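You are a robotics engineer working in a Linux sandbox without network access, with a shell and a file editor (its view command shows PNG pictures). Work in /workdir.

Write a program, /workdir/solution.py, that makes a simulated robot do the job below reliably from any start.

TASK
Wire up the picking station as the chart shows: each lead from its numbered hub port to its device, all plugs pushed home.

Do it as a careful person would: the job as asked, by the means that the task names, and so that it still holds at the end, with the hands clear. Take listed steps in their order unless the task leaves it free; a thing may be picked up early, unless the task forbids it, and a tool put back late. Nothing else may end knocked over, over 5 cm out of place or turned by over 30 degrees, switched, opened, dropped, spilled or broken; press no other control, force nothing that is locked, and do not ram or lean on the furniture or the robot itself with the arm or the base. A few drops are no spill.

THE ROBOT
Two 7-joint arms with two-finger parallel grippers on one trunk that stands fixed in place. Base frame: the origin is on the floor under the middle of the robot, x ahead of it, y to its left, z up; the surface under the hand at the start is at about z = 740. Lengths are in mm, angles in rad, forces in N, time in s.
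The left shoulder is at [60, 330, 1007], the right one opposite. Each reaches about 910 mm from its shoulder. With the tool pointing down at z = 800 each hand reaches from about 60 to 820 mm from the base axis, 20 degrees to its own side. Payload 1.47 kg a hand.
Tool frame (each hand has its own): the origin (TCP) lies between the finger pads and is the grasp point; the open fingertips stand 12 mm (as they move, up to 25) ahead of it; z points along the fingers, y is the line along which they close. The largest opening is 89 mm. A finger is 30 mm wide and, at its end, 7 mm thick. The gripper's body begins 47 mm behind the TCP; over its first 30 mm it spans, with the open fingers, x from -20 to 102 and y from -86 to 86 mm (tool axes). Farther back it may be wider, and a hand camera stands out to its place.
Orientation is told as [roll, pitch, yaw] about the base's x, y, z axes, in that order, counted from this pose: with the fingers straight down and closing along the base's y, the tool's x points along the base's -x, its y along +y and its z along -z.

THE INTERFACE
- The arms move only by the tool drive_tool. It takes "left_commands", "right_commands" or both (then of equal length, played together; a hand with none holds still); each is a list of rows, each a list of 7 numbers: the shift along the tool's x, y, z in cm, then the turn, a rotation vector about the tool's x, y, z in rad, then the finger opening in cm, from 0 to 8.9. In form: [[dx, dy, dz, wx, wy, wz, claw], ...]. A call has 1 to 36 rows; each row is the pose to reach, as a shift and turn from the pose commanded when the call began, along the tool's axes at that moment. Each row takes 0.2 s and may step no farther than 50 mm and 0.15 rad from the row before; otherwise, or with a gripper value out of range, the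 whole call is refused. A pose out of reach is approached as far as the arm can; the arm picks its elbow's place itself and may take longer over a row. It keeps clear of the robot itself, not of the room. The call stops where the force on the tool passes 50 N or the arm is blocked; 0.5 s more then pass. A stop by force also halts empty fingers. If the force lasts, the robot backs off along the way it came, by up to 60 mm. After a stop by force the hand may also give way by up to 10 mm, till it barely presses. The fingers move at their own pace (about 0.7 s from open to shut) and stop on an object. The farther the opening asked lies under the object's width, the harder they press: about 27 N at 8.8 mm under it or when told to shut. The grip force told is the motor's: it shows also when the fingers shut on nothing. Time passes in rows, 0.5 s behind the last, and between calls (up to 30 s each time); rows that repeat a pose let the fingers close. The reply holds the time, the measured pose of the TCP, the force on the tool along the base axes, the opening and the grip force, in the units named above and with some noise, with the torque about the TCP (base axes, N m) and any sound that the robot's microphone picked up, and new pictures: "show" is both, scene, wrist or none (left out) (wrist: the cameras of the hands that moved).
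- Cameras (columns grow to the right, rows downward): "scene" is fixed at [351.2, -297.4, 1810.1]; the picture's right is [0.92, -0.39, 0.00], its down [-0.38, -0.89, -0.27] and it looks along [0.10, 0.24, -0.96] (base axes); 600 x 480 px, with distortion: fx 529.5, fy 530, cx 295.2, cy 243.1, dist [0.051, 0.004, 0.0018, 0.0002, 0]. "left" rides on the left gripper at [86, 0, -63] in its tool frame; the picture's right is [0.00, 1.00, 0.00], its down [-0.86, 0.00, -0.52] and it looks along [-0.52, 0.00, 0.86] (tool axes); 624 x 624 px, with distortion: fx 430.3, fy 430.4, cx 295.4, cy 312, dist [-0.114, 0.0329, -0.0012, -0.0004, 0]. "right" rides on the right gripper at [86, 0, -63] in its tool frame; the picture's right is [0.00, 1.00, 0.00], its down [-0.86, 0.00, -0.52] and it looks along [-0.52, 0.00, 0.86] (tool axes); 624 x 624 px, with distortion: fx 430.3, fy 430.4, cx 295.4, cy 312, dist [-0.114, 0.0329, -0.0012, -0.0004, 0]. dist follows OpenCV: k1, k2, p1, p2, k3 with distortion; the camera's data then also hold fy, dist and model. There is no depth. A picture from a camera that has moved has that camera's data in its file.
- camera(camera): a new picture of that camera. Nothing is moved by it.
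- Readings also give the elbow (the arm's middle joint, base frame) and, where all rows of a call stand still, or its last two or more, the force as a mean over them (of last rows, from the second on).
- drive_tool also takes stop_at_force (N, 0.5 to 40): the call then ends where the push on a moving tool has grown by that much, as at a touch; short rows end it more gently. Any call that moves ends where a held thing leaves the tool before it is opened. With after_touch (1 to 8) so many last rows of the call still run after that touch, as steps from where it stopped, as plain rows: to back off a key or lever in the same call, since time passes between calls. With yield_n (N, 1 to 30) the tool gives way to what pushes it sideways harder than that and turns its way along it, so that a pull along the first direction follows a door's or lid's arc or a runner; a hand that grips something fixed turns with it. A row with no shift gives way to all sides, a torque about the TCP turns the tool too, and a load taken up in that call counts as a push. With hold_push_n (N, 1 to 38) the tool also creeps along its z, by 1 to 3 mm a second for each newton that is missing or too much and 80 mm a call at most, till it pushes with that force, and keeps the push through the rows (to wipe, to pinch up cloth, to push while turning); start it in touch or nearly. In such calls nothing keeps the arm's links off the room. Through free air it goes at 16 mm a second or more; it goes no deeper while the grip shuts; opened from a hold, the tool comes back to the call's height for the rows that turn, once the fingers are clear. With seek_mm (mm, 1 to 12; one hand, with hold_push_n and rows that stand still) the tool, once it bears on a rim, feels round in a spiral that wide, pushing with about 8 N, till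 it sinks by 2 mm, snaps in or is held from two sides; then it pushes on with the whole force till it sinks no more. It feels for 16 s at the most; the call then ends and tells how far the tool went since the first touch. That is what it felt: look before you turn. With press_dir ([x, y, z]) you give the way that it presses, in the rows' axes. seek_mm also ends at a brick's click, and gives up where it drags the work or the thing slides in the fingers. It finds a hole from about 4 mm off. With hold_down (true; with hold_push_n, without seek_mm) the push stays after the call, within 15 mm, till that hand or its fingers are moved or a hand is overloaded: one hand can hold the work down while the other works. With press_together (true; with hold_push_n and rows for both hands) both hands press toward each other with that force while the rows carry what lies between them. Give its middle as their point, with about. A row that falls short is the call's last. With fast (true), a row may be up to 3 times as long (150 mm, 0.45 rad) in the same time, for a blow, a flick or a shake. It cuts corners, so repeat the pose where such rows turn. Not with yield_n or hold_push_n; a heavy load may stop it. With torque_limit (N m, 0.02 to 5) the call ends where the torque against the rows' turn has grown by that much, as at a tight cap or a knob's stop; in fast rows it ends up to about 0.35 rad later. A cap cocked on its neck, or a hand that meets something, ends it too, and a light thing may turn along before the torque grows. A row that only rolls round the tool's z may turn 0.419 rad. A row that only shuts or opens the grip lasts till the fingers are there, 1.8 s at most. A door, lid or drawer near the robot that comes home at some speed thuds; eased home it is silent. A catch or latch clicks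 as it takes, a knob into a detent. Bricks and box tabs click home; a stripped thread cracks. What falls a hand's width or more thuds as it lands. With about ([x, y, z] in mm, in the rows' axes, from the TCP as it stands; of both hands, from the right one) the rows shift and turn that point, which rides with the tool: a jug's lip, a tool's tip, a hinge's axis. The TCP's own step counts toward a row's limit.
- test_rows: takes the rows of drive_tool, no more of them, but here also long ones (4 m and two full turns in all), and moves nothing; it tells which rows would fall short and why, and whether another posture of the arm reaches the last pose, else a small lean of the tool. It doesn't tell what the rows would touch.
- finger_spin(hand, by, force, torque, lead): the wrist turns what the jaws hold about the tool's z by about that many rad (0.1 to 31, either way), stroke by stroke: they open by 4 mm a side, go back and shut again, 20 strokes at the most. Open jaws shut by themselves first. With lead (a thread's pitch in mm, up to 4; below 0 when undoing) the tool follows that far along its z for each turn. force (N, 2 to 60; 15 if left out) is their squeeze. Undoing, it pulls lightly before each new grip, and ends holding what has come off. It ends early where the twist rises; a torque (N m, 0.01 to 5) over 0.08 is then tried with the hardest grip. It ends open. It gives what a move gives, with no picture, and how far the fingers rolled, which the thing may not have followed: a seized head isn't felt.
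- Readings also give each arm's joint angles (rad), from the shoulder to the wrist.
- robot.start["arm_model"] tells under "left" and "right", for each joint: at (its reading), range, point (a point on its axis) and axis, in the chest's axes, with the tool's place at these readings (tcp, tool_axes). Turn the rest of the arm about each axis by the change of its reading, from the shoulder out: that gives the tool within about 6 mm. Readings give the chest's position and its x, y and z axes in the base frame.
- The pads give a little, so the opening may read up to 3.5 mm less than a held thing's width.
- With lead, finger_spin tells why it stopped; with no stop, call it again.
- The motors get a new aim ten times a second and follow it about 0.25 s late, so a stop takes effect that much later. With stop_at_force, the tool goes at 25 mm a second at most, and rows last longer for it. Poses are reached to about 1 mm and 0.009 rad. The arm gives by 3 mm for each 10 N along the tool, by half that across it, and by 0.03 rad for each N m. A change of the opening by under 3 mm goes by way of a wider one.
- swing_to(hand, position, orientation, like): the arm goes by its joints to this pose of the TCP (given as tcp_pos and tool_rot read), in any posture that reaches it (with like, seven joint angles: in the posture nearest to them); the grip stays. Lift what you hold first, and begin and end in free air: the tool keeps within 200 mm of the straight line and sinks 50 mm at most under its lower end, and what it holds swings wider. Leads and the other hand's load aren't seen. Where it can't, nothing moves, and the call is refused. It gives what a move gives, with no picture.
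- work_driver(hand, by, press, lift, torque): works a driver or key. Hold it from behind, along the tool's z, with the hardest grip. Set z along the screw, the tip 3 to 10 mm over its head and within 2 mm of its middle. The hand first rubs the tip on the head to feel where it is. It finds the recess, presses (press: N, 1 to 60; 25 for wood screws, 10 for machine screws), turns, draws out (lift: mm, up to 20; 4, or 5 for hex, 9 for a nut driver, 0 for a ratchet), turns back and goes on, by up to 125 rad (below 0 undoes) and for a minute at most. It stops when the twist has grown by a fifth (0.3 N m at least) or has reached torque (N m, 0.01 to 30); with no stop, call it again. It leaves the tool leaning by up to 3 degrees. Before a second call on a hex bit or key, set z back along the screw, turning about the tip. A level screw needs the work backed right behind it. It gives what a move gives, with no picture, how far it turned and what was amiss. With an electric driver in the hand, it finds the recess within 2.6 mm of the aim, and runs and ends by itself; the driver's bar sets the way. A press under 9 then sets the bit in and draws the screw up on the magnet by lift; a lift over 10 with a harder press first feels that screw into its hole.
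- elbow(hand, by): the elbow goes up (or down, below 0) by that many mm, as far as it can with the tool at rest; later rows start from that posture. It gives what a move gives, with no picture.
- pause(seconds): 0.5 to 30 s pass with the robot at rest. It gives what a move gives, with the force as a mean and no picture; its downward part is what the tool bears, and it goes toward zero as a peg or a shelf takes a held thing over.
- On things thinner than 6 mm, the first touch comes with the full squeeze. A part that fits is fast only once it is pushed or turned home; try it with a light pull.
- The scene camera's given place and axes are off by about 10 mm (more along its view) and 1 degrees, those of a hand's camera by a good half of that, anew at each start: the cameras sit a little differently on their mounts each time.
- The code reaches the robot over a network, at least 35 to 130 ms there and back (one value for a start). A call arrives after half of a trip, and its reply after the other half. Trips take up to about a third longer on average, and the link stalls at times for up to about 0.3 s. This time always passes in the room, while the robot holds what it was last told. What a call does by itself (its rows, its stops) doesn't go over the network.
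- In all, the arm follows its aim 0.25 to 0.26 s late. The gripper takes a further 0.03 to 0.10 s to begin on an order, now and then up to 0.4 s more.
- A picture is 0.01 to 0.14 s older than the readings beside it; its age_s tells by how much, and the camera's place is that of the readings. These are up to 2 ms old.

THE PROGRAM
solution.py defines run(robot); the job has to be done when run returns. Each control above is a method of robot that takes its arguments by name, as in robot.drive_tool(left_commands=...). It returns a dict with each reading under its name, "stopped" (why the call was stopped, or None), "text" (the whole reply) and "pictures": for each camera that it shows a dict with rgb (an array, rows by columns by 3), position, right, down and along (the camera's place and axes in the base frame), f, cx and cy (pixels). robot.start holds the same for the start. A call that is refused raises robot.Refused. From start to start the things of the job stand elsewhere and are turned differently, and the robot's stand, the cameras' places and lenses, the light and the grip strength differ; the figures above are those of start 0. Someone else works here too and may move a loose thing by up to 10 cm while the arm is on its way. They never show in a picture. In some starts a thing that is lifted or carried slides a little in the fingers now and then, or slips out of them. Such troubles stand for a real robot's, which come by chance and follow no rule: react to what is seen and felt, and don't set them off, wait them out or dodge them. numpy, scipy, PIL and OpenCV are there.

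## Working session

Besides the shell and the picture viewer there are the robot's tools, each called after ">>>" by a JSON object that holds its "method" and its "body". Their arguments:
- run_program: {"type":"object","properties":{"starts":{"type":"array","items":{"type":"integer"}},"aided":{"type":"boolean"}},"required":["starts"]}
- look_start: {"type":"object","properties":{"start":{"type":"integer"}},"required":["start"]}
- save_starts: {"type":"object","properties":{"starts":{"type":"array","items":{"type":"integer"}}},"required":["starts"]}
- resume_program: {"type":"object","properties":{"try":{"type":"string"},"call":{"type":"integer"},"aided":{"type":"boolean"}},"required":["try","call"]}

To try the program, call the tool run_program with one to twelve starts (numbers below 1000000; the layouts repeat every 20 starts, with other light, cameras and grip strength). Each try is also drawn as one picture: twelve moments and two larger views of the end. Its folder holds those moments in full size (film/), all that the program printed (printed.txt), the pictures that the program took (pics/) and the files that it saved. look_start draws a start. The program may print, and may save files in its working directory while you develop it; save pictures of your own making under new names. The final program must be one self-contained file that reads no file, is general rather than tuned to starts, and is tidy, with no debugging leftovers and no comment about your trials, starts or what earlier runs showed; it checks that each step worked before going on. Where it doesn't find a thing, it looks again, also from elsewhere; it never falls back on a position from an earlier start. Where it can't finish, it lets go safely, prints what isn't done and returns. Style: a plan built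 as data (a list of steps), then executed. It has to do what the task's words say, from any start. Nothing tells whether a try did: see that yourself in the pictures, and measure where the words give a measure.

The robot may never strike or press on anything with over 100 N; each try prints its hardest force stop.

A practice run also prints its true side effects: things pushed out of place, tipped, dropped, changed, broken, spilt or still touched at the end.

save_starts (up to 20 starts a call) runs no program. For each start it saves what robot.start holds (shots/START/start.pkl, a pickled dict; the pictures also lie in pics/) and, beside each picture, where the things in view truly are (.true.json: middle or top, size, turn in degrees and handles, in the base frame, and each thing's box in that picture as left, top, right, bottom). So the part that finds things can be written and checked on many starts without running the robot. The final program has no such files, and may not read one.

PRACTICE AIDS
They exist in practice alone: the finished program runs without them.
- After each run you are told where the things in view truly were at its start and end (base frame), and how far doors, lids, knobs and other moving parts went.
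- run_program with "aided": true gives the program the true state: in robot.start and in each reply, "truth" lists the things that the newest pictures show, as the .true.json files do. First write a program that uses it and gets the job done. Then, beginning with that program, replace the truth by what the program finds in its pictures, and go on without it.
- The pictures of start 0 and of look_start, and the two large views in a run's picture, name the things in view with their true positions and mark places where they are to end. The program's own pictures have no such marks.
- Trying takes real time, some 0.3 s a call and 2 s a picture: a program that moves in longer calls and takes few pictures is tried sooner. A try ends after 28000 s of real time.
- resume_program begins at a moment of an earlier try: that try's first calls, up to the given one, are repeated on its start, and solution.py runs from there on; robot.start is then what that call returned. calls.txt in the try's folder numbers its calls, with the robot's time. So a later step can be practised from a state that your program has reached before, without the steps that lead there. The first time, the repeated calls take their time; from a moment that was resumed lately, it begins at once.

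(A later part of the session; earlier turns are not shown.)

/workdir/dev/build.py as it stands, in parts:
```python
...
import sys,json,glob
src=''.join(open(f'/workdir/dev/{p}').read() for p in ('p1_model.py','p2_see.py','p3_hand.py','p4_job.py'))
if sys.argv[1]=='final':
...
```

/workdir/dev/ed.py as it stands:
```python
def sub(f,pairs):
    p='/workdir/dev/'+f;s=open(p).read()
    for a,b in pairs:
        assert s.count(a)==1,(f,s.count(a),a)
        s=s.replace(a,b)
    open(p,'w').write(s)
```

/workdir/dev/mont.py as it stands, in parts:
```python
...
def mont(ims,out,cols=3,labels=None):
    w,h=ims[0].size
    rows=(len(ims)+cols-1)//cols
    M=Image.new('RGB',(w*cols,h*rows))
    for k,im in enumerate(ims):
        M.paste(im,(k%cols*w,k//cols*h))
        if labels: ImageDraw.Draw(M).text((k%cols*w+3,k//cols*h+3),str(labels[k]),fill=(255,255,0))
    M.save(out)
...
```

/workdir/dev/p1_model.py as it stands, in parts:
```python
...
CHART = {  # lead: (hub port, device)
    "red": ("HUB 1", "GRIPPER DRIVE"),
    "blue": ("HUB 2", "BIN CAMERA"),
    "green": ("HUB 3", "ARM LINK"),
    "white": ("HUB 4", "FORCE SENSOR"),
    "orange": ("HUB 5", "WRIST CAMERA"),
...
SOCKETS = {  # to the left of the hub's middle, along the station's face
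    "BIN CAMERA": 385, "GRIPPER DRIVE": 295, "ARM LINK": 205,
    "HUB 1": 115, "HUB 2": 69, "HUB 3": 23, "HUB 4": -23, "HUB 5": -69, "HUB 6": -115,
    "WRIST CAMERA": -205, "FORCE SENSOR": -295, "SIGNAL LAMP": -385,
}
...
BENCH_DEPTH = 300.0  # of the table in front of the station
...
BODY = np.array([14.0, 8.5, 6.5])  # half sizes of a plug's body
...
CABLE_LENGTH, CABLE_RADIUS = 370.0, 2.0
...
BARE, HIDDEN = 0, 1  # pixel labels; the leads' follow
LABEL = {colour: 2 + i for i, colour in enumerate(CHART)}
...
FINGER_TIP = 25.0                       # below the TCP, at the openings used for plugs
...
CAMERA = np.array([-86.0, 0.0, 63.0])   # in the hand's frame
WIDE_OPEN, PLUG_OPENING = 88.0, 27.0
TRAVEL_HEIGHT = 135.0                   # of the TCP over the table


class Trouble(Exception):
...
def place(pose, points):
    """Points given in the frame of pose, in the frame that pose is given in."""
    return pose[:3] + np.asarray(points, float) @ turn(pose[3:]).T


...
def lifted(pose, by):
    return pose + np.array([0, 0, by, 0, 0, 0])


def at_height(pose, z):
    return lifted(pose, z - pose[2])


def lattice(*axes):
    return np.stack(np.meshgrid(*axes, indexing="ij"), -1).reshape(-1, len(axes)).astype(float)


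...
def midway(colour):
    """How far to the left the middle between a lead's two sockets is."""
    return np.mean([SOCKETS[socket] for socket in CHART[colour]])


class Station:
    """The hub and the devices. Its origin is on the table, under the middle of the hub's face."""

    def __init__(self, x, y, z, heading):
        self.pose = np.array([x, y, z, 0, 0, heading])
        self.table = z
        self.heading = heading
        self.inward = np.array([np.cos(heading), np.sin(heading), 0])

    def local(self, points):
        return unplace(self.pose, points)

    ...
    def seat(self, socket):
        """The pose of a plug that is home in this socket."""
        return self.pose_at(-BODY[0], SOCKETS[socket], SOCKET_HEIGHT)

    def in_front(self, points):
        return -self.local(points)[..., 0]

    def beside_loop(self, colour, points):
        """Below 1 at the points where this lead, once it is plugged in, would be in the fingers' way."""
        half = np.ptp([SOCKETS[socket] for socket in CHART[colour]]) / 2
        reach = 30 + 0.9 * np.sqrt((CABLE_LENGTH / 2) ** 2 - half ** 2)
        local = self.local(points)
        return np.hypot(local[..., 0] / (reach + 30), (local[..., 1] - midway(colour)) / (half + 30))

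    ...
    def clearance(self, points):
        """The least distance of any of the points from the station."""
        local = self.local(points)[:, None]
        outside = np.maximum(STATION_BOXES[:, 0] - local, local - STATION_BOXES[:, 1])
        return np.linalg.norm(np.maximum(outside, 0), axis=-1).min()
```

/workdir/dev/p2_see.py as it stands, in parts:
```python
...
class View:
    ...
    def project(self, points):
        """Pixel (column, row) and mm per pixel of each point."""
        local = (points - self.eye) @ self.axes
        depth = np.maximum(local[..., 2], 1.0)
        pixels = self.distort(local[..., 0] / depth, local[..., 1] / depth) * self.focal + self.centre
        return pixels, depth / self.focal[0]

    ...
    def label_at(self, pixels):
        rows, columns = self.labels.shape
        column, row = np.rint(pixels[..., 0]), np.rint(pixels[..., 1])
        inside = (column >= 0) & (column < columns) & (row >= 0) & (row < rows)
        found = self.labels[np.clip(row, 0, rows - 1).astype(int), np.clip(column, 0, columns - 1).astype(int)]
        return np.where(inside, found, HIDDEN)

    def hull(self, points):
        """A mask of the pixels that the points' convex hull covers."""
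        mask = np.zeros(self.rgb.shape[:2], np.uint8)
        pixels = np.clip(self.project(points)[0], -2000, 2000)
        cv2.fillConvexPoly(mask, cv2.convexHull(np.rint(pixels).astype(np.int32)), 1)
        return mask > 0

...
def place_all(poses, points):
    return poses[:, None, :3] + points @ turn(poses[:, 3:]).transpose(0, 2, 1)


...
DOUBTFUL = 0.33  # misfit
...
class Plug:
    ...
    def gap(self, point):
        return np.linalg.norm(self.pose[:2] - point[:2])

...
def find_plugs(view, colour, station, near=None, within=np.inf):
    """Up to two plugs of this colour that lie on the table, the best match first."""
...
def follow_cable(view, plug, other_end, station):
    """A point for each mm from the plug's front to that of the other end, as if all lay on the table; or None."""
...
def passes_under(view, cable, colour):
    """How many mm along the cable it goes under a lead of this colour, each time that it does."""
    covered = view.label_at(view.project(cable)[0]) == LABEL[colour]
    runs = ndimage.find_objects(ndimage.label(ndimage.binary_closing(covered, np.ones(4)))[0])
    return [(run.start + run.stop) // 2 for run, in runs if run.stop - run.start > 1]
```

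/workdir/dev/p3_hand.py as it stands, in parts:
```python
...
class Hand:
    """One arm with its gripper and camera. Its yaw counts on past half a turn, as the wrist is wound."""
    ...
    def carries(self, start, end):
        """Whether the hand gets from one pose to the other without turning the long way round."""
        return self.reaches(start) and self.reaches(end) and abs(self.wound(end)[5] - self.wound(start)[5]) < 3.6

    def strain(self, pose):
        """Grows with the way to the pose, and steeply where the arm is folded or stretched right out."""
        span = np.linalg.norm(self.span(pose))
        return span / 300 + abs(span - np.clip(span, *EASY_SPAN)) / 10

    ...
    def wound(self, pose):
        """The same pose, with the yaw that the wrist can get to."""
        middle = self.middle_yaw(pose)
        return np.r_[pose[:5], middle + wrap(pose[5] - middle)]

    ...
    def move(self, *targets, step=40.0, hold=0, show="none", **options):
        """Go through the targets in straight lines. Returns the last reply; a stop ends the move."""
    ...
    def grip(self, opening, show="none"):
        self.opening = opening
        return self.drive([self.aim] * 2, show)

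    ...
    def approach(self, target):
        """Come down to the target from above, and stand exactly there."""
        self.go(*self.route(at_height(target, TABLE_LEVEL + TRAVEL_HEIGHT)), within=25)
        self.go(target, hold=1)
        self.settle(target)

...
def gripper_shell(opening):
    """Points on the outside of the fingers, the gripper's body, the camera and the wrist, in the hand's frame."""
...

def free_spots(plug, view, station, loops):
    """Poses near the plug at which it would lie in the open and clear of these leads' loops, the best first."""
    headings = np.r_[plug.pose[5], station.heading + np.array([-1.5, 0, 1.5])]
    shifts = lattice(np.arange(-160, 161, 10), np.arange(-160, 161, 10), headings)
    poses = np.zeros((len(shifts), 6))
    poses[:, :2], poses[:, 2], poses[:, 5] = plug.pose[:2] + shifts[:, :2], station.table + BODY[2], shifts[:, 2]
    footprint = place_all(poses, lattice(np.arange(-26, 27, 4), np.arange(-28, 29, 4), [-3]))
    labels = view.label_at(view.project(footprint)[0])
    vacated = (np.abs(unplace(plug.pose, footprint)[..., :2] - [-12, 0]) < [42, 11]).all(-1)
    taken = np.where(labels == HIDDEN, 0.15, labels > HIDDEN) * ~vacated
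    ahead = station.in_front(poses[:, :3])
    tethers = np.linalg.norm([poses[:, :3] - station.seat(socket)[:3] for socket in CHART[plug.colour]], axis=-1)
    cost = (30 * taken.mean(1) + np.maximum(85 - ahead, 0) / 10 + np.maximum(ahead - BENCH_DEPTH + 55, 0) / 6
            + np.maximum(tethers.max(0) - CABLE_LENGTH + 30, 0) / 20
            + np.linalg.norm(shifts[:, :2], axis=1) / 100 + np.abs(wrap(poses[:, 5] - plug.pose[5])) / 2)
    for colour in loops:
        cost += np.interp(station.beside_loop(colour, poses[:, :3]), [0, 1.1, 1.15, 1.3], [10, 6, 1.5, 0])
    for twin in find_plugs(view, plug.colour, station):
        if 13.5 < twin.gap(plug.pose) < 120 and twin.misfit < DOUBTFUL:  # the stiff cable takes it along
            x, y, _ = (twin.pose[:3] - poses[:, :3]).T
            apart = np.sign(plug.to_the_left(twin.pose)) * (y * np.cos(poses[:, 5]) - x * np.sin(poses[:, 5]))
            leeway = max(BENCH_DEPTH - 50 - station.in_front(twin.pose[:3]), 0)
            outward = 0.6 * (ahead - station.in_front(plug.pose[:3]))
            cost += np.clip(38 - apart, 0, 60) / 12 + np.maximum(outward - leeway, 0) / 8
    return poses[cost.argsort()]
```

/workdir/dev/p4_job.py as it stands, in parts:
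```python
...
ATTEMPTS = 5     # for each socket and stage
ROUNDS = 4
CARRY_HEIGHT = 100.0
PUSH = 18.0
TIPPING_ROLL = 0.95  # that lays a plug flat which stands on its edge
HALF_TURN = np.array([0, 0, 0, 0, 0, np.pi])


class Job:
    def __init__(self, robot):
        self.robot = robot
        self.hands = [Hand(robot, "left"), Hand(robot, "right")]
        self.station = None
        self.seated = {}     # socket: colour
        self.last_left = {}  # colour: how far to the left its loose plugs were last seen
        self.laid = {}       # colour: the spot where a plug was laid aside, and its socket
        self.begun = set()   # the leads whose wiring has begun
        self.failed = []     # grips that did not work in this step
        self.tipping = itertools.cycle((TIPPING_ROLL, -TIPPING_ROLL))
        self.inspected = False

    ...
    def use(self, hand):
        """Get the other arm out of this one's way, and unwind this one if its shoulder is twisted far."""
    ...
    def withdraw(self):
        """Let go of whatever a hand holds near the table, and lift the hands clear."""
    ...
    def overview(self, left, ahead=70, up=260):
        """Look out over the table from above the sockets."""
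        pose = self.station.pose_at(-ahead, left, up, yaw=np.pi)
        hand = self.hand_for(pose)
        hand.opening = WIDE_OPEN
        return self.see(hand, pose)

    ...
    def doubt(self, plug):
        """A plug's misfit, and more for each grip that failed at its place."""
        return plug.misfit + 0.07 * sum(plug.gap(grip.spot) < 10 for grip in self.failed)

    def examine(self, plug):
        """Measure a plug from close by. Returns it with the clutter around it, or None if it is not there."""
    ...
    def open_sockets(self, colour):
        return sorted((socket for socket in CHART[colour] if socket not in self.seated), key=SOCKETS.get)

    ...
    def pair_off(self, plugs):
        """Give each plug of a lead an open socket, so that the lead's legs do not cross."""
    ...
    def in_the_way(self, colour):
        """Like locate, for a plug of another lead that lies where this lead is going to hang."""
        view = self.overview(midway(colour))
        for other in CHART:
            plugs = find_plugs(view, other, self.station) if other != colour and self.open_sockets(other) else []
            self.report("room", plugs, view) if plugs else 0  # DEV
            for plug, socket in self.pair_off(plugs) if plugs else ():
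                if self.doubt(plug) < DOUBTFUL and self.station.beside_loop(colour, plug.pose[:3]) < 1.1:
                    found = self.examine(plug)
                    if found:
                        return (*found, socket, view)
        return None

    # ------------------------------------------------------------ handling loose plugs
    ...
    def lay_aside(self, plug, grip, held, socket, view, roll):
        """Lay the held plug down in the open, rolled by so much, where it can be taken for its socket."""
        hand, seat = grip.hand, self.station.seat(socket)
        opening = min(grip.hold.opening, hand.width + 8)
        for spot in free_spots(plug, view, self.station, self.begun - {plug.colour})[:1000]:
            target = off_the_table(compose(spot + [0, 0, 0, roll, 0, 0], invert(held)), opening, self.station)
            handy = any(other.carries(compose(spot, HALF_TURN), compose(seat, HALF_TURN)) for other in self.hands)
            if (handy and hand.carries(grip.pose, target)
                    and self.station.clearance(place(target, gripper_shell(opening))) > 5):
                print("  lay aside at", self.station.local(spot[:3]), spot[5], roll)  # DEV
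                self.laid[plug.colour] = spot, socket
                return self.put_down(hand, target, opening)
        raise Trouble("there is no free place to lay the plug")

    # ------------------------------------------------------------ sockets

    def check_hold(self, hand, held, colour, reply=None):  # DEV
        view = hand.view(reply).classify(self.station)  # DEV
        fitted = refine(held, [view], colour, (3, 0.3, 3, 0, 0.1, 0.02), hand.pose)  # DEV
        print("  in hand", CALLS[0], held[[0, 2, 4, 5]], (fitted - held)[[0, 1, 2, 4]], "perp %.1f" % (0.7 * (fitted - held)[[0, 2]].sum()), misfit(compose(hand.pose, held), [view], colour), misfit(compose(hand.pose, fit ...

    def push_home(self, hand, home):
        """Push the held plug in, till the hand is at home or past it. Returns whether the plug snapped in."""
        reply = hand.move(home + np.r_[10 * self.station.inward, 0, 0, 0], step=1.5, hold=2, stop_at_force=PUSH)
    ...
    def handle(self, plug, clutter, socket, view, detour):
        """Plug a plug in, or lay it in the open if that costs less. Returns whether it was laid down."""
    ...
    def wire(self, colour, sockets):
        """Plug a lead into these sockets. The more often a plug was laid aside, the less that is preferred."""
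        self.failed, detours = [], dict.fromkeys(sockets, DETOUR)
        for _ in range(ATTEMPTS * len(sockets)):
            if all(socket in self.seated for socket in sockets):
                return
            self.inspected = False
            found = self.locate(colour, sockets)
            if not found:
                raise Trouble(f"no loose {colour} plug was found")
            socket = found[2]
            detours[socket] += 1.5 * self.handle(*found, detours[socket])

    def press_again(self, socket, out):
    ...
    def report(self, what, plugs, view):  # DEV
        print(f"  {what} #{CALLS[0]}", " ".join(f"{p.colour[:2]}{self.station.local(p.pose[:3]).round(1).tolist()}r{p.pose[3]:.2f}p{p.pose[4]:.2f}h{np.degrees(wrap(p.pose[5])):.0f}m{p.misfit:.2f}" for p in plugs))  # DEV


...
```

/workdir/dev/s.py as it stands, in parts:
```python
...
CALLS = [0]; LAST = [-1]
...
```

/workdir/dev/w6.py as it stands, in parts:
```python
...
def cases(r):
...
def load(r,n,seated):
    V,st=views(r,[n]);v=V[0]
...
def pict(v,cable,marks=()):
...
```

View /workdir/v/c1.png

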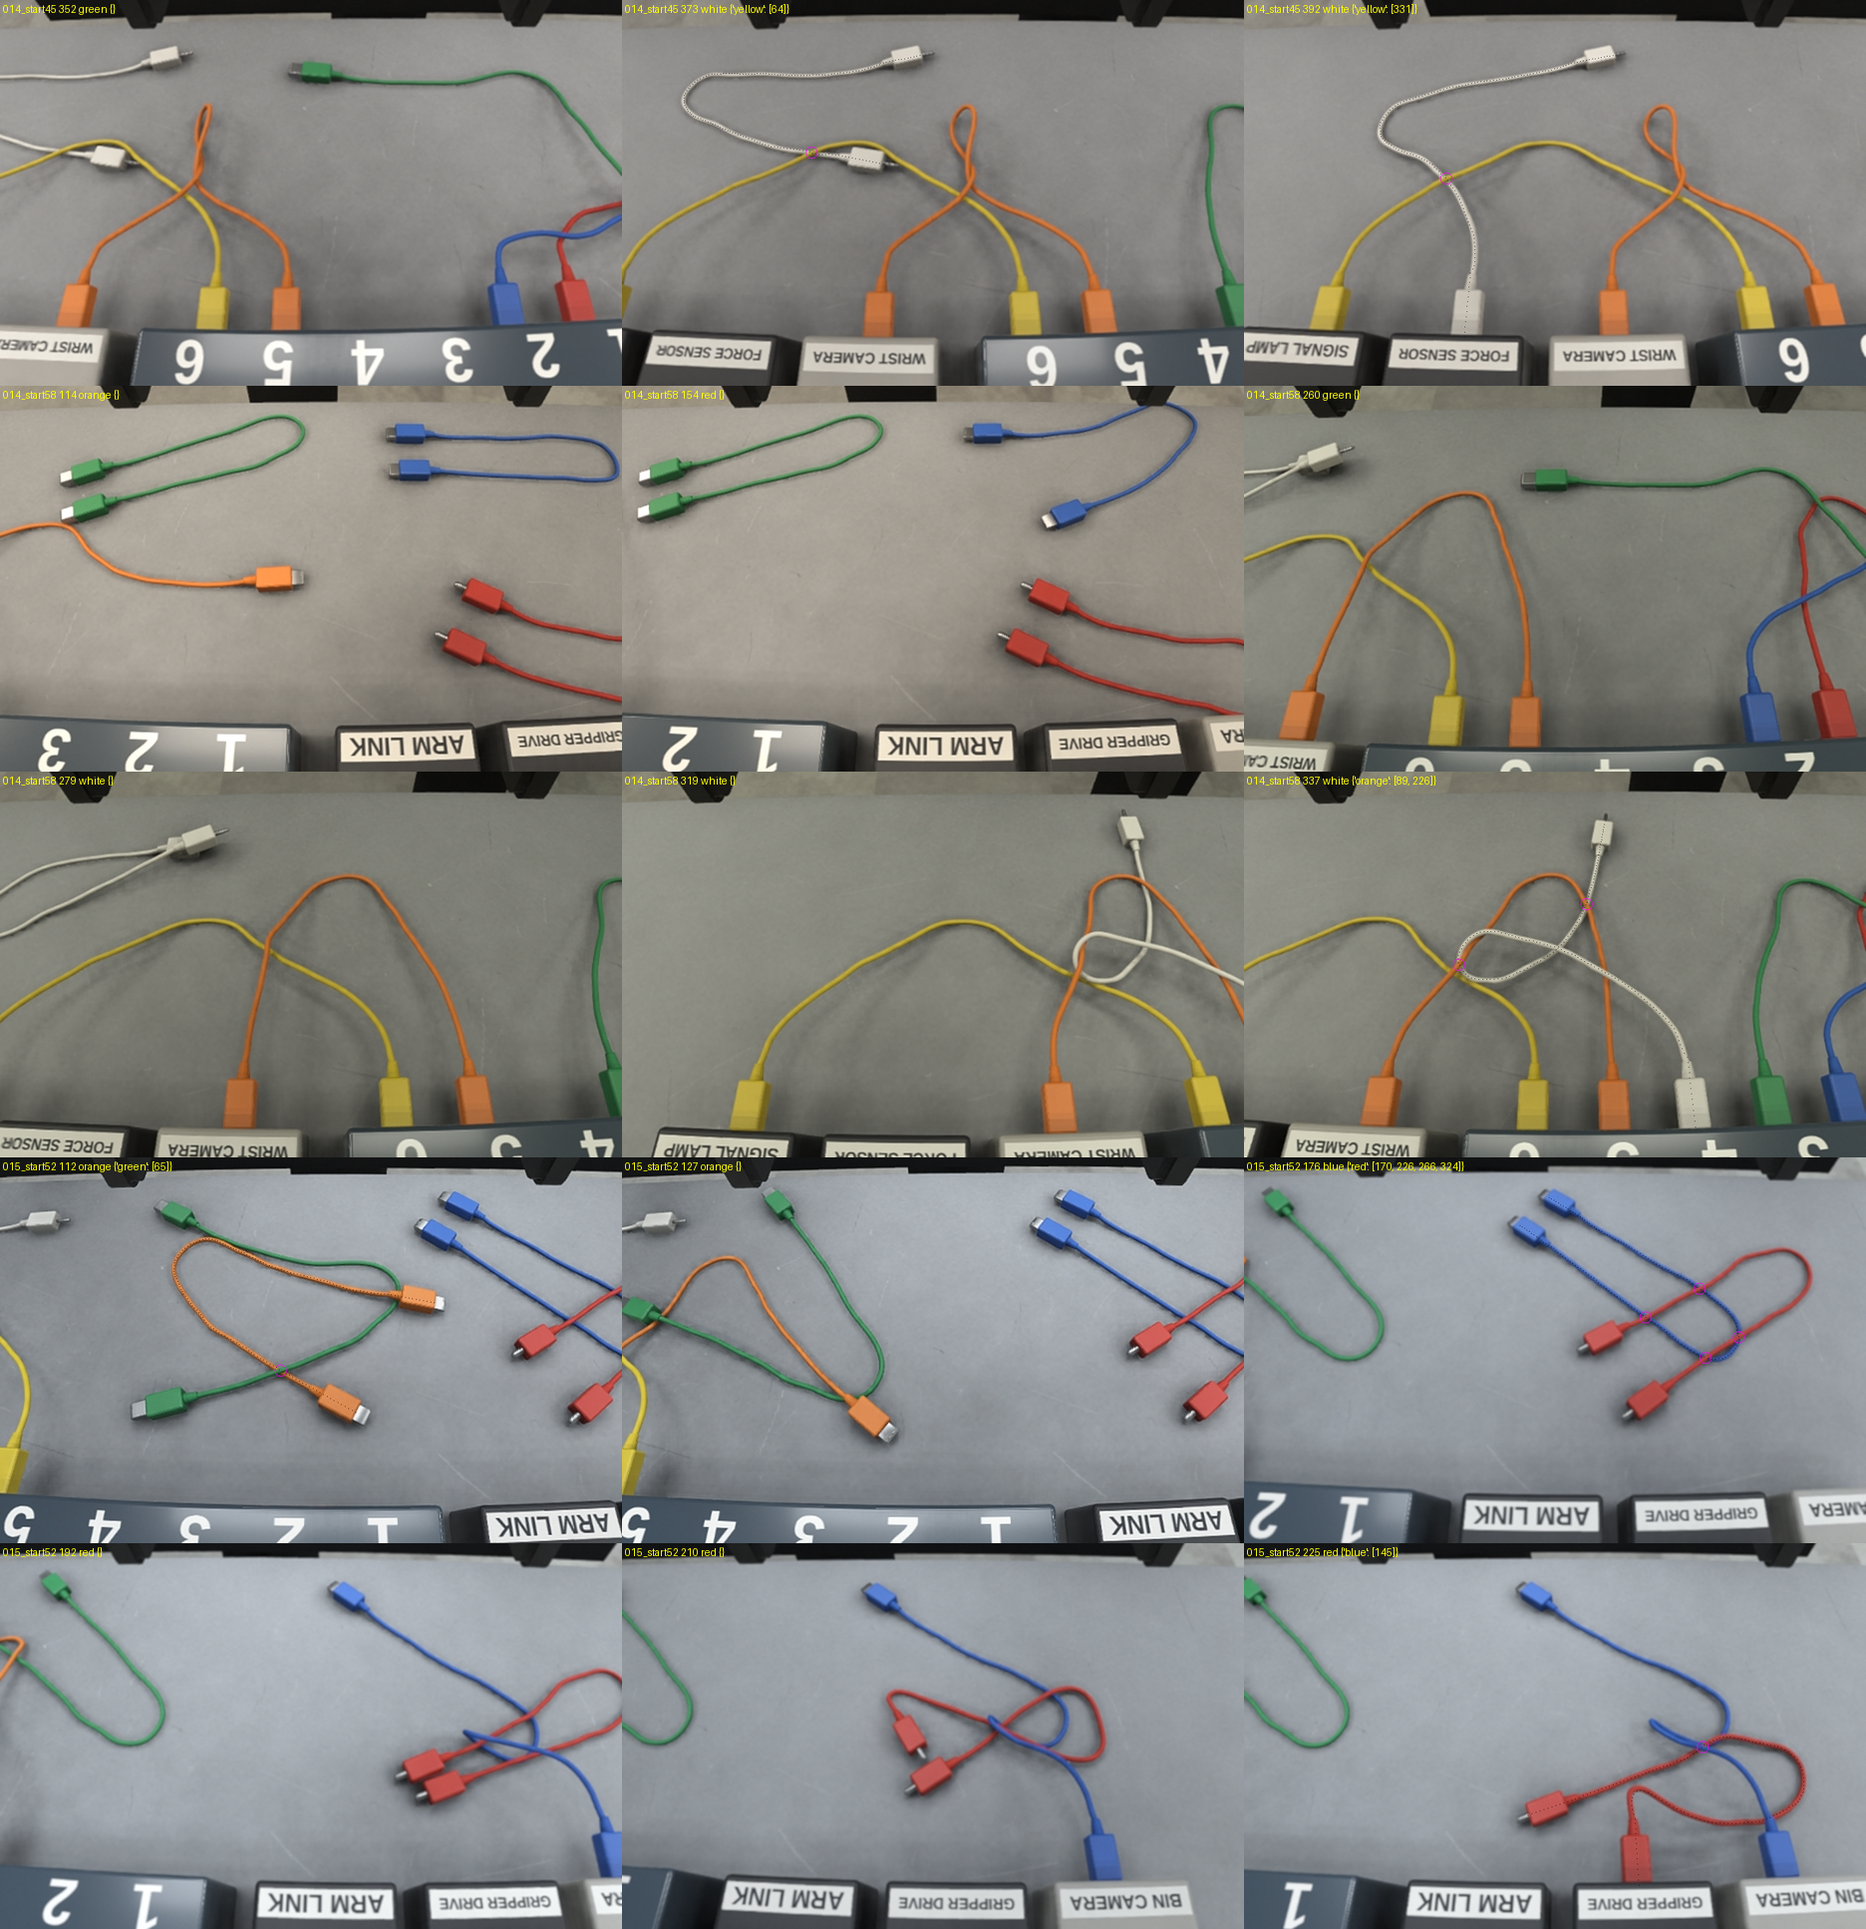

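```bash
cd /workdir/dev; python3 - <<'E'
from ed import sub
sub('p1_model.py',[('''class Station:
''','''def interleaved(colour, other):
    """Whether two leads have to cross, once both are plugged in."""
    low, high = sorted(SOCKETS[socket] for socket in CHART[other])
    return sum(low < SOCKETS[socket] < high for socket in CHART[colour]) == 1


class Station:
''')])
sub('p2_see.py',[('''    def hull(self, points):
''','''    def shows_other_lead(self, points, colour):
        labels = self.label_at(self.project(points)[0])
        return (labels > HIDDEN) & (labels != LABEL[colour])

    def hull(self, points):
''')])
sub('p3_hand.py',[('''    for colour in loops:
''','''    ways = np.linspace(plug.pose[:3], poses[:, :3], 50, axis=1)
    cost += 3 * view.shows_other_lead(at_table(ways, station), plug.colour).any(1)
    if plug.colour not in loops:  # leads that are wired before it sweep the table near the sockets
        cost += np.maximum(station.in_front(plug.pose[:3]) - ahead, 0) / 25
    for colour in loops - {plug.colour}:
'''.replace('at_table(ways, station)','ways - [0, 0, BODY[2] - CABLE_RADIUS]')),
('"""Poses near the plug at which it would lie in the open and clear of these leads\' loops, the best first."""','"""Poses near the plug at which it would lie in the open and clear of the begun leads, the best first."""'),
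('def free_spots(plug, view, station, loops):','def free_spots(plug, view, station, begun):'),
('plug.colour not in loops','plug.colour not in begun'),('in loops - {','in begun - {'),
('''    return poses[cost.argsort()]
''','''    return poses[cost.argsort()]


def tugs_for(cable, crossing, colour, view, hands, station):
    """Ways to pinch a cable behind a crossing and draw its plug through: hand, first and last pose, the best first."""
    fingers = lattice(np.arange(-18, 19, 3), np.arange(-21, 22, 3), (0, 18, 36))
    shell = gripper_shell(CABLE_OPENING)
    tugs = []
    for at in range(crossing + 30, min(crossing + 150, len(cable) - 170), 8):
        along, away = cable[at + 10] - cable[at - 10], cable[at] - cable[crossing]
        pinch = np.r_[cable[at], 0, 0, np.arctan2(along[1], along[0])]
        for swerve, short in lattice(np.arange(-0.9, 1, 0.3), (0, 30, 60)):
            end = place(np.r_[cable[crossing], 0, 0, np.arctan2(away[1], away[0]) + swerve], [at + 45 - short, 0, 0])
            way = np.linspace(pinch, np.r_[end, pinch[3:]], 8)
            crowding = view.shows_other_lead(place_all(way, fingers), colour).mean(1)
            ahead = station.in_front(end)
            taut = np.linalg.norm(end - cable[-1]) - (len(cable) - at - 50)
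            cost = (80 * crowding[0] + 30 * crowding.mean() + abs(swerve) + short / 20 + (at - crossing) / 100
                    + max(60 - ahead, ahead - BENCH_DEPTH + 70, taut, 0) / 8)
            for facing, hand in itertools.product((0, np.pi), hands):
                first, last = at_height(way[0], station.table + FINGER_TIP + 0.6), lifted(way[-1], FINGER_TIP + 12)
                first, last = first + facing / np.pi * HALF_TURN, last + facing / np.pi * HALF_TURN
                if hand.carries(first, last) and min(station.clearance(place(p, shell)) for p in (first, last)) > 5:
                    tugs.append((cost + hand.strain(first) + hand.strain(last), hand, first, last))
    return [tug[1:] for tug in sorted(tugs, key=lambda tug: tug[0])]
'''.replace('''            for facing, hand in itertools.product((0, np.pi), hands):
                first, last = at_height(way[0], station.table + FINGER_TIP + 0.6), lifted(way[-1], FINGER_TIP + 12)
                first, last = first + facing / np.pi * HALF_TURN, last + facing / np.pi * HALF_TURN
''','''            for facing, hand in itertools.product((0, HALF_TURN), hands):
                first = at_height(way[0] + facing, station.table + FINGER_TIP + 0.6)
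                last = at_height(way[-1] + facing, first[2] + 14)
'''))])
sub('p1_model.py',[('WIDE_OPEN, PLUG_OPENING = 88.0, 27.0','WIDE_OPEN, PLUG_OPENING, CABLE_OPENING = 88.0, 27.0, 20.0'),
('''TRAVEL_HEIGHT = 135.0                   # of the TCP over the table
''','''TRAVEL_HEIGHT = 135.0                   # of the TCP over the table
HALF_TURN = np.array([0, 0, 0, 0, 0, np.pi])
''')])
sub('p4_job.py',[('HALF_TURN = np.array([0, 0, 0, 0, 0, np.pi])\n',''),
('ROUNDS = 4\n','TUGS = 3         # for each lead\nROUNDS = 4\n'),
('''        self.failed = []     # grips that did not work in this step
''','''        self.failed = []     # grips that did not work in this step
        self.tugs = dict.fromkeys(CHART, 0)
'''),
('free_spots(plug, view, self.station, self.begun - {plug.colour})','free_spots(plug, view, self.station, self.begun)'),
('''        view = self.overview(midway(colour))
        for other in CHART:
            plugs = find_plugs(view, other, self.station) if other != colour and self.open_sockets(other) else []
            self.report("room", plugs, view) if plugs else 0  # DEV
            for plug, socket in self.pair_off(plugs) if plugs else ():
                if self.doubt(plug) < DOUBTFUL and self.station.beside_loop(colour, plug.pose[:3]) < 1.1:
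                    found = self.examine(plug)
                    if found:
                        return (*found, socket, view)
        return None
''','''        def distance(pair):
            return self.station.beside_loop(colour, pair[0].pose[:3])

        view = self.overview(midway(colour))
        leads = [find_plugs(view, other, self.station) for other in CHART if other != colour and self.open_sockets(other)]
        self.report("room", sum(leads, []), view)  # DEV
        for plug, socket in sorted((pair for plugs in leads if plugs for pair in self.pair_off(plugs)), key=distance):
            found = self.doubt(plug) < DOUBTFUL and distance((plug, socket)) < 1.05 and self.examine(plug)
            if found:
                return (*found, socket, view)
        return None

    def follow(self, plug, view):
        """The course of this plug's lead, or None, with the overview that shows it."""
        ends = [self.station.seat(socket) for socket in CHART[plug.colour] if socket in self.seated]
        ends += [twin.pose for twin in find_plugs(view, plug.colour, self.station) if twin.gap(plug.pose) > 13.5]
        if not ends:
            return None, view
        cable = follow_cable(view, plug, ends[0], self.station)
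        if cable is None:
            lefts = self.station.local([plug.pose[:3], place(plug.pose, [-220, 0, 0]), ends[0][:3]])[:, 1]
            view = self.overview(np.clip((lefts.min() + lefts.max()) / 2, -400, 400), up=310)
            cable = follow_cable(view, plug, ends[0], self.station)
        return cable, view
'''),
('''    # ------------------------------------------------------------ sockets
''','''    def tug(self, hand, first, last):
        """Pinch a cable that lies on the table and draw it along."""
        self.use(hand).opening = CABLE_OPENING
        hand.approach(lifted(first, 20))
        hand.move(first, step=5, hold=1, stop_at_force=4)
        hand.grip(0)
        print("  pinched", hand.pose - hand.wound(first), hand.width, hand.force)  # DEV
        if hand.width > 1:
            hand.move(at_height(first, last[2]), last, step=8, stop_at_force=5)
        print("  tugged", hand.pose - hand.wound(last), hand.width, hand.force)  # DEV
        self.withdraw()

    def unthread(self, plug, view):
        """If this lead is threaded through a finished one, draw it back out. Returns whether it was moved."""
        colour = plug.colour
        finished = [other for other in CHART if not self.open_sockets(other) and not interleaved(colour, other)]
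        if not finished or self.tugs[colour] >= TUGS:
            return False
        cable, view = self.follow(plug, view)
        print("  followed", CALLS[0], None if cable is None else {other: passes_under(view, cable, other) for other in CHART if other != colour and passes_under(view, cable, other)}, round(follow_cable.cost, 1))  # DEV
        if cable is None:
            return False
        courses = (cable, cable[::-1])[:len(self.open_sockets(colour))]
        passes = [(passes_under(view, course, other), course) for course in courses for other in finished]
        threaded = [(crossings[0], course) for crossings, course in passes if len(crossings) % 2]
        for crossing, course in sorted(threaded, key=lambda entry: entry[0]):
            for tug in tugs_for(course, crossing, colour, view, self.hands, self.station):
                print("  tug", crossing, tug[0].side, self.station.local(tug[1][:3]), self.station.local(tug[2][:3]), tug[1][5])  # DEV
                self.tugs[colour] += 1
                self.tug(*tug)
                return True
        return False

    # ------------------------------------------------------------ sockets
'''),
('''            socket = found[2]
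            detours[socket] += 1.5 * self.handle(*found, detours[socket])
''','''            plug, _, socket, view = found
            if not self.unthread(plug, view):
                detours[socket] += 1.5 * self.handle(*found, detours[socket])
'''),
])
sub('p3_hand.py',[("[0, 1.1, 1.15, 1.3], [10, 6, 1.5, 0]","[0, 1.05, 1.12, 1.3], [10, 6, 1.5, 0]")])
E
grep -n "== " ../runs/015_start52/printed.txt; python3 build.py dev 1 015_start52 258; cat > w8.py <<'E'
from w6 import *
class R: start=pickle.load(open('../shots/12/start.pkl','rb')); Refused=Exception
hands=[Hand(R,'left'),Hand(R,'right')]
ims=[]
for r,n,c,o in (('015_start52',262,'green','orange'),('015_start52',282,'green','orange'),('014_start45',240,'blue','red'),('014_start45',271,'blue','red'),('014_start58',337,'white','orange'),('014_start45',373,'white','yellow')):
    seated=[s for k,_,s in cases(r) if k==n][0];v,st=load(r,n,seated);P=find_plugs(v,c,st)
    ends=[st.seat(s) for s in CHART[c] if s in seated]+[p.pose for p in P[1:]]
    cable=follow_cable(v,P[0],ends[0],st);U=passes_under(v,cable,o);t=time.time()
    T=tugs_for(cable,U[0],c,v,hands,st);print(r,n,U,len(T),time.time()-t)
    h,a,b=T[0];print(h.side,st.local(a[:3]),st.local(b[:3]),a[5])
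    v.rgb=v.rgb.copy()
    for p in (a,b): cv2.polylines(v.rgb,[v.project(place(at_height(p,st.table),[[-15,-17,0],[15,-17,0],[15,17,0],[-15,17,0]]))[0].round().astype(np.int32)],True,(0,255,255) if p is a else (255,255,0))
    ims.append(pict(v,cable,U))
mont.mont(ims,'../v/a.png',3)
E
python3 w8.py
```

```text
1:== measure_station () call 0 t 0.0
8:== make_room ('yellow',) call 26 t 69.0
11:== wire ('yellow', ('HUB 6', 'SIGNAL LAMP')) call 27 t 73.6
28:== wire ('white', ('FORCE SENSOR',)) call 60 t 139.3
37:== make_room ('orange',) call 75 t 174.9
52:== wire ('orange', ('HUB 5', 'WRIST CAMERA')) call 110 t 242.4
69:== make_room ('white',) call 144 t 316.5
78:== wire ('white', ('HUB 4', 'FORCE SENSOR')) call 159 t 350.3
87:== wire ('blue', ('BIN CAMERA',)) call 174 t 389.1
96:== make_room ('red',) call 190 t 432.8
99:== wire ('red', ('HUB 1', 'GRIPPER DRIVE')) call 191 t 434.8
122:== make_room ('blue',) call 239 t 529.8
124:== wire ('blue', ('HUB 2', 'BIN CAMERA')) call 240 t 531.6
133:== make_room ('green',) call 257 t 572.2
134:== wire ('green', ('HUB 3', 'ARM LINK')) call 258 t 573.7
159:== inspect () call 318 t 733.2
173:== inspect () call 331 t 763.7
186:== inspect () call 336 t 776.5
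187:== inspect () call 336 t 776.5
188:== park () call 336 t 776.5
189:== end () call 337 t 778.3
/workdir/runs/015_start52 ['wire', ['green', ['HUB 3', 'ARM LINK']]]
015_start52 262 [75] 490 0.35747408866882324
right [-156.88  -44.98   25.6 ] [-132.22   74.77   39.6 ] 4.038932868213191
015_start52 282 [136] 381 0.3412764072418213
right [-118.57   -5.91   25.6 ] [-170.88  149.57   39.6 ] 4.049262729060524
014_start45 240 [51, 210, 324] 545 0.3310813903808594
left [-130.17  203.97   25.6 ] [-90.18 291.32  39.6 ] 1.2031418015487108
014_start45 271 [128] 484 0.25788021087646484
left [-121.65  401.65   25.6 ] [-105.88  586.82   39.6 ] 2.511159629574233
014_start58 337 [89, 226] 233 0.2723209857940674
right [-123.5  -115.99   25.6 ] [-104.69 -264.49   39.6 ] -0.9538055747243821
014_start45 373 [64] 537 0.27662014961242676
right [-161.55 -331.72   25.6 ] [-184.53 -438.5    39.6 ] -1.9353803146904855
```

View /workdir/v/a.png

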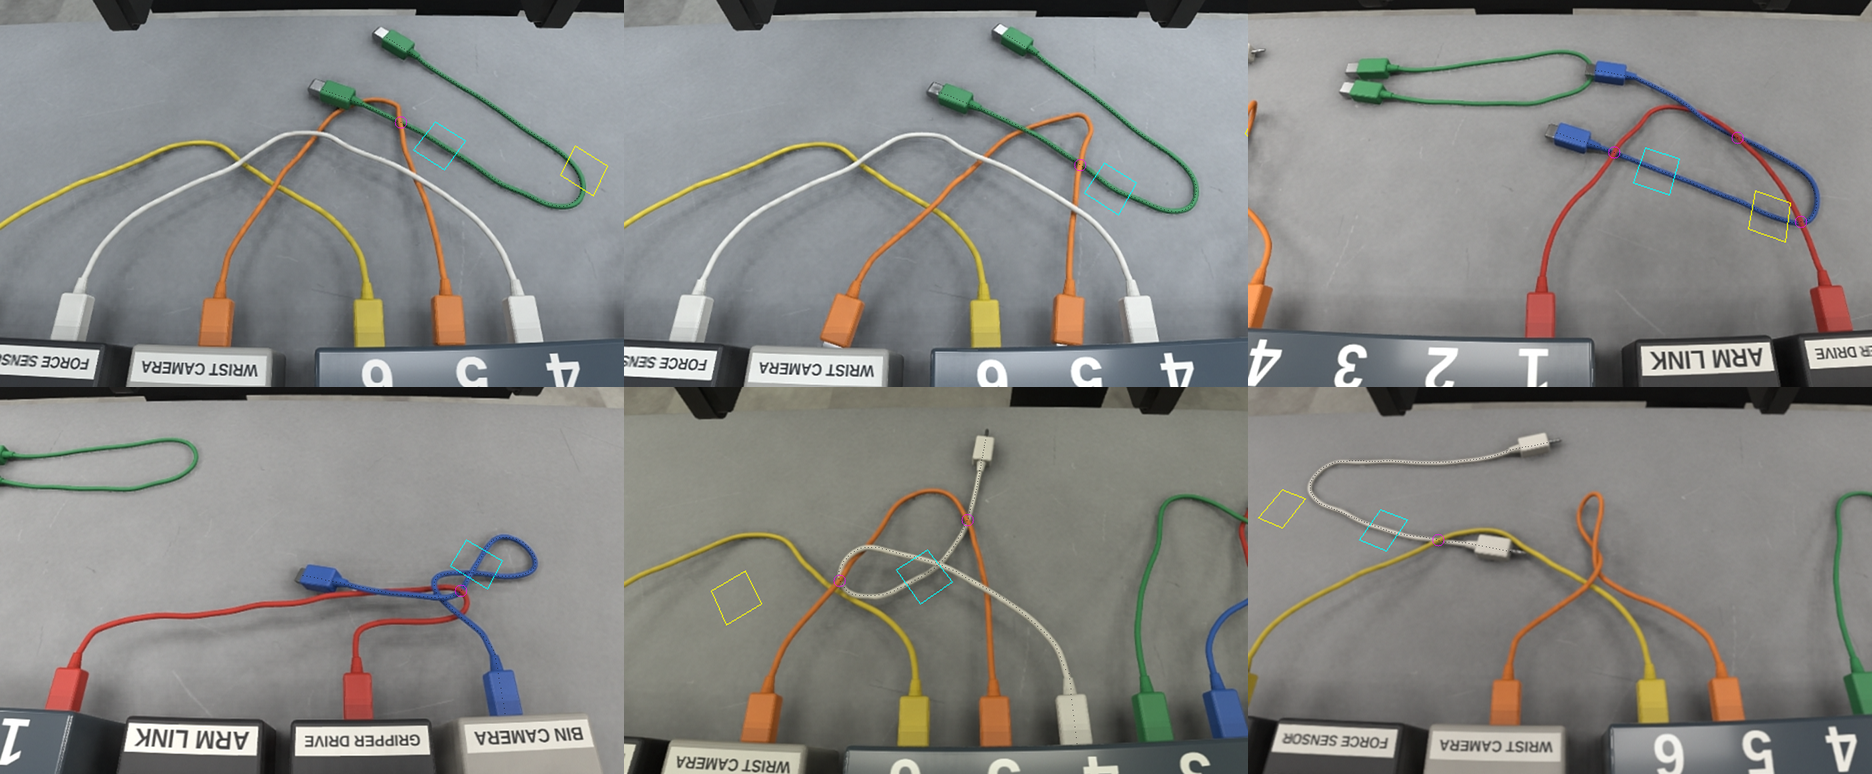

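```bash
cd /workdir/dev; wc -l p*.py; cat p1_model.py
```

```text
  190 p1_model.py
  453 p2_see.py
  345 p3_hand.py
  558 p4_job.py
   34 p5_dev.py
 1580 total
"""Wire the picking station: every lead from its hub port to its device.

The hand cameras find the row of sockets and are calibrated on it. Each plug is
then measured from several sides, gripped from above, carried to its socket and
pushed in until it snaps home. Lengths are in mm, angles in rad, forces in N.

A pose is (x, y, z, roll, pitch, yaw). A plug's x axis points along its tip. A
hand's x axis points away from its camera and its z axis up along the fingers.
"""
import itertools
from dataclasses import dataclass

import cv2
import numpy as np
from scipy import ndimage
from scipy.optimize import least_squares
from scipy.spatial.transform import Rotation

# ---------------------------------------------------------------- the job

CHART = {  # lead: (hub port, device)
    "red": ("HUB 1", "GRIPPER DRIVE"),
    "blue": ("HUB 2", "BIN CAMERA"),
    "green": ("HUB 3", "ARM LINK"),
    "white": ("HUB 4", "FORCE SENSOR"),
    "orange": ("HUB 5", "WRIST CAMERA"),
    "yellow": ("HUB 6", "SIGNAL LAMP"),
}
SOCKETS = {  # to the left of the hub's middle, along the station's face
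    "BIN CAMERA": 385, "GRIPPER DRIVE": 295, "ARM LINK": 205,
    "HUB 1": 115, "HUB 2": 69, "HUB 3": 23, "HUB 4": -23, "HUB 5": -69, "HUB 6": -115,
    "WRIST CAMERA": -205, "FORCE SENSOR": -295, "SIGNAL LAMP": -385,
}
STAGES = (  # lead and sockets, in an order in which the leads that are done cover few loose plugs
    ("yellow", CHART["yellow"]), ("white", ("FORCE SENSOR",)), ("orange", CHART["orange"]), ("white", CHART["white"]),
    ("blue", ("BIN CAMERA",)), ("red", CHART["red"]), ("blue", CHART["blue"]), ("green", CHART["green"]),
)
SOCKET_HEIGHT = 45.0
STATION_BOXES = np.array([  # low and high corner: into the face, to the left, up
    [[0, -145, 0], [100, 145, 84]],       # hub
    [[0, -424, 0], [100, 424, 73]],       # devices
    [[12, -424, 0], [100, 424, 83]],      # their fins and lenses
    [[20, -405, 0], [60, -365, 124]],     # beacon
    [[135, -330, 0], [400, 330, 450]],    # chart
], float)
BENCH_DEPTH = 300.0  # of the table in front of the station
TABLE_LEVEL = 740.0  # first guess; it is measured along with the station

BODY = np.array([14.0, 8.5, 6.5])  # half sizes of a plug's body
ROUNDING = 1.3
BOOT_END = -24.0
CABLE_LENGTH, CABLE_RADIUS = 370.0, 2.0
TIPS = {  # length, width, height of the metal tip
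    "red": (9.5, 5.5, 5.5), "blue": (9.0, 12.0, 4.5), "green": (13.0, 11.7, 8.0),
    "white": (14.0, 3.5, 3.5), "orange": (9.0, 12.0, 4.5), "yellow": (9.5, 5.5, 5.5),
}
FLAT_TIPPED = [colour for colour, (_, width, height) in TIPS.items() if width > height]
HUES = {  # degrees from, to, and the least saturation
    "red": (-20, 14, 0.36), "orange": (14, 38, 0.36), "yellow": (38, 75, 0.36),
    "green": (100, 175, 0.24), "blue": (205, 245, 0.33),
}
BARE, HIDDEN = 0, 1  # pixel labels; the leads' follow
LABEL = {colour: 2 + i for i, colour in enumerate(CHART)}

# ---------------------------------------------------------------- the robot

TOOL_AXES = np.diag([-1.0, 1.0, -1.0])  # the tool's axes in the hand's
SHOULDER = np.array([60.0, 330, 1007])  # the left one
WRIST_BACK, WRIST_ASIDE = 247.0, 76.0   # from the TCP to the wrist's centre
EASY_SPAN = (175.0, 620.0)              # from the shoulder to the wrist's centre
FULL_SPAN = (120.0, 635.0)
WRIST_MIDDLE, WRIST_PLAY = 3.05, 2.6    # the left hand's yaw, counted from the arm's bearing
REST = np.array([380.0, 510, 1080, 0, 0, np.pi])  # of the left hand
REST_JOINTS = np.array([-0.51, -0.38, 0.0, 2.09, 0.0, 1.43, -0.51])
FINGER_TIP = 25.0                       # below the TCP, at the openings used for plugs
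FINGER_HALF = 15.0
CAMERA = np.array([-86.0, 0.0, 63.0])   # in the hand's frame
WIDE_OPEN, PLUG_OPENING, CABLE_OPENING = 88.0, 27.0, 20.0
TRAVEL_HEIGHT = 135.0                   # of the TCP over the table
HALF_TURN = np.array([0, 0, 0, 0, 0, np.pi])


class Trouble(Exception):
    """A step did not work."""


def turn(angles):
    return Rotation.from_euler("xyz", angles).as_matrix()


def wrap(angle):
    return (angle + np.pi) % (2 * np.pi) - np.pi


def place(pose, points):
    """Points given in the frame of pose, in the frame that pose is given in."""
    return pose[:3] + np.asarray(points, float) @ turn(pose[3:]).T


def unplace(pose, points):
    return (np.asarray(points, float) - pose[:3]) @ turn(pose[3:])


def compose(outer, inner):
    angles = Rotation.from_matrix(turn(outer[3:]) @ turn(inner[3:])).as_euler("xyz")
    return np.r_[place(outer, inner[:3]), angles]


def invert(pose):
    return np.r_[unplace(pose, np.zeros(3)), Rotation.from_matrix(turn(pose[3:]).T).as_euler("xyz")]


def mirrored(pose, sign):
    """A pose of the left hand (sign 1) as the right one (sign -1) would take it."""
    return np.asarray(pose, float) * [1, sign, 1, sign, 1, sign]


def lifted(pose, by):
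    return pose + np.array([0, 0, by, 0, 0, 0])


def at_height(pose, z):
    return lifted(pose, z - pose[2])


def lattice(*axes):
    return np.stack(np.meshgrid(*axes, indexing="ij"), -1).reshape(-1, len(axes)).astype(float)


def crosses_box(start, step, low, high, first=0.0, last=1.0):
    """Whether start + t * step is inside the box for some t from first to last."""
    step = np.where(np.abs(step) < 1e-9, 1e-9, step)
    a, b = (low - start) / step, (high - start) / step
    return np.maximum(np.minimum(a, b).max(-1), first) <= np.minimum(np.maximum(a, b).min(-1), last)


def midway(colour):
    """How far to the left the middle between a lead's two sockets is."""
    return np.mean([SOCKETS[socket] for socket in CHART[colour]])


def interleaved(colour, other):
    """Whether two leads have to cross, once both are plugged in."""
    low, high = sorted(SOCKETS[socket] for socket in CHART[other])
    return sum(low < SOCKETS[socket] < high for socket in CHART[colour]) == 1


class Station:
    """The hub and the devices. Its origin is on the table, under the middle of the hub's face."""

    def __init__(self, x, y, z, heading):
        self.pose = np.array([x, y, z, 0, 0, heading])
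        self.table = z
        self.heading = heading
        self.inward = np.array([np.cos(heading), np.sin(heading), 0])

    def local(self, points):
        return unplace(self.pose, points)

    def pose_at(self, ahead, left, up, roll=0.0, pitch=0.0, yaw=0.0):
        return np.r_[place(self.pose, [ahead, left, up]), roll, pitch, yaw + self.heading]

    def holes(self):
        return place(self.pose, [[0, left, SOCKET_HEIGHT] for left in SOCKETS.values()])

    def seat(self, socket):
        """The pose of a plug that is home in this socket."""
        return self.pose_at(-BODY[0], SOCKETS[socket], SOCKET_HEIGHT)

    def in_front(self, points):
        return -self.local(points)[..., 0]

    def beside_loop(self, colour, points):
        """Below 1 at the points where this lead, once it is plugged in, would be in the fingers' way."""
        half = np.ptp([SOCKETS[socket] for socket in CHART[colour]]) / 2
        reach = 30 + 0.9 * np.sqrt((CABLE_LENGTH / 2) ** 2 - half ** 2)
        local = self.local(points)
        return np.hypot(local[..., 0] / (reach + 30), (local[..., 1] - midway(colour)) / (half + 30))

    def hides(self, points, eye):
        start, end = self.local(eye), self.local(points)
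        return np.any([crosses_box(start, end - start, low, high) for low, high in STATION_BOXES], 0)

    def clearance(self, points):
        """The least distance of any of the points from the station."""
        local = self.local(points)[:, None]
        outside = np.maximum(STATION_BOXES[:, 0] - local, local - STATION_BOXES[:, 1])
        return np.linalg.norm(np.maximum(outside, 0), axis=-1).min()
```

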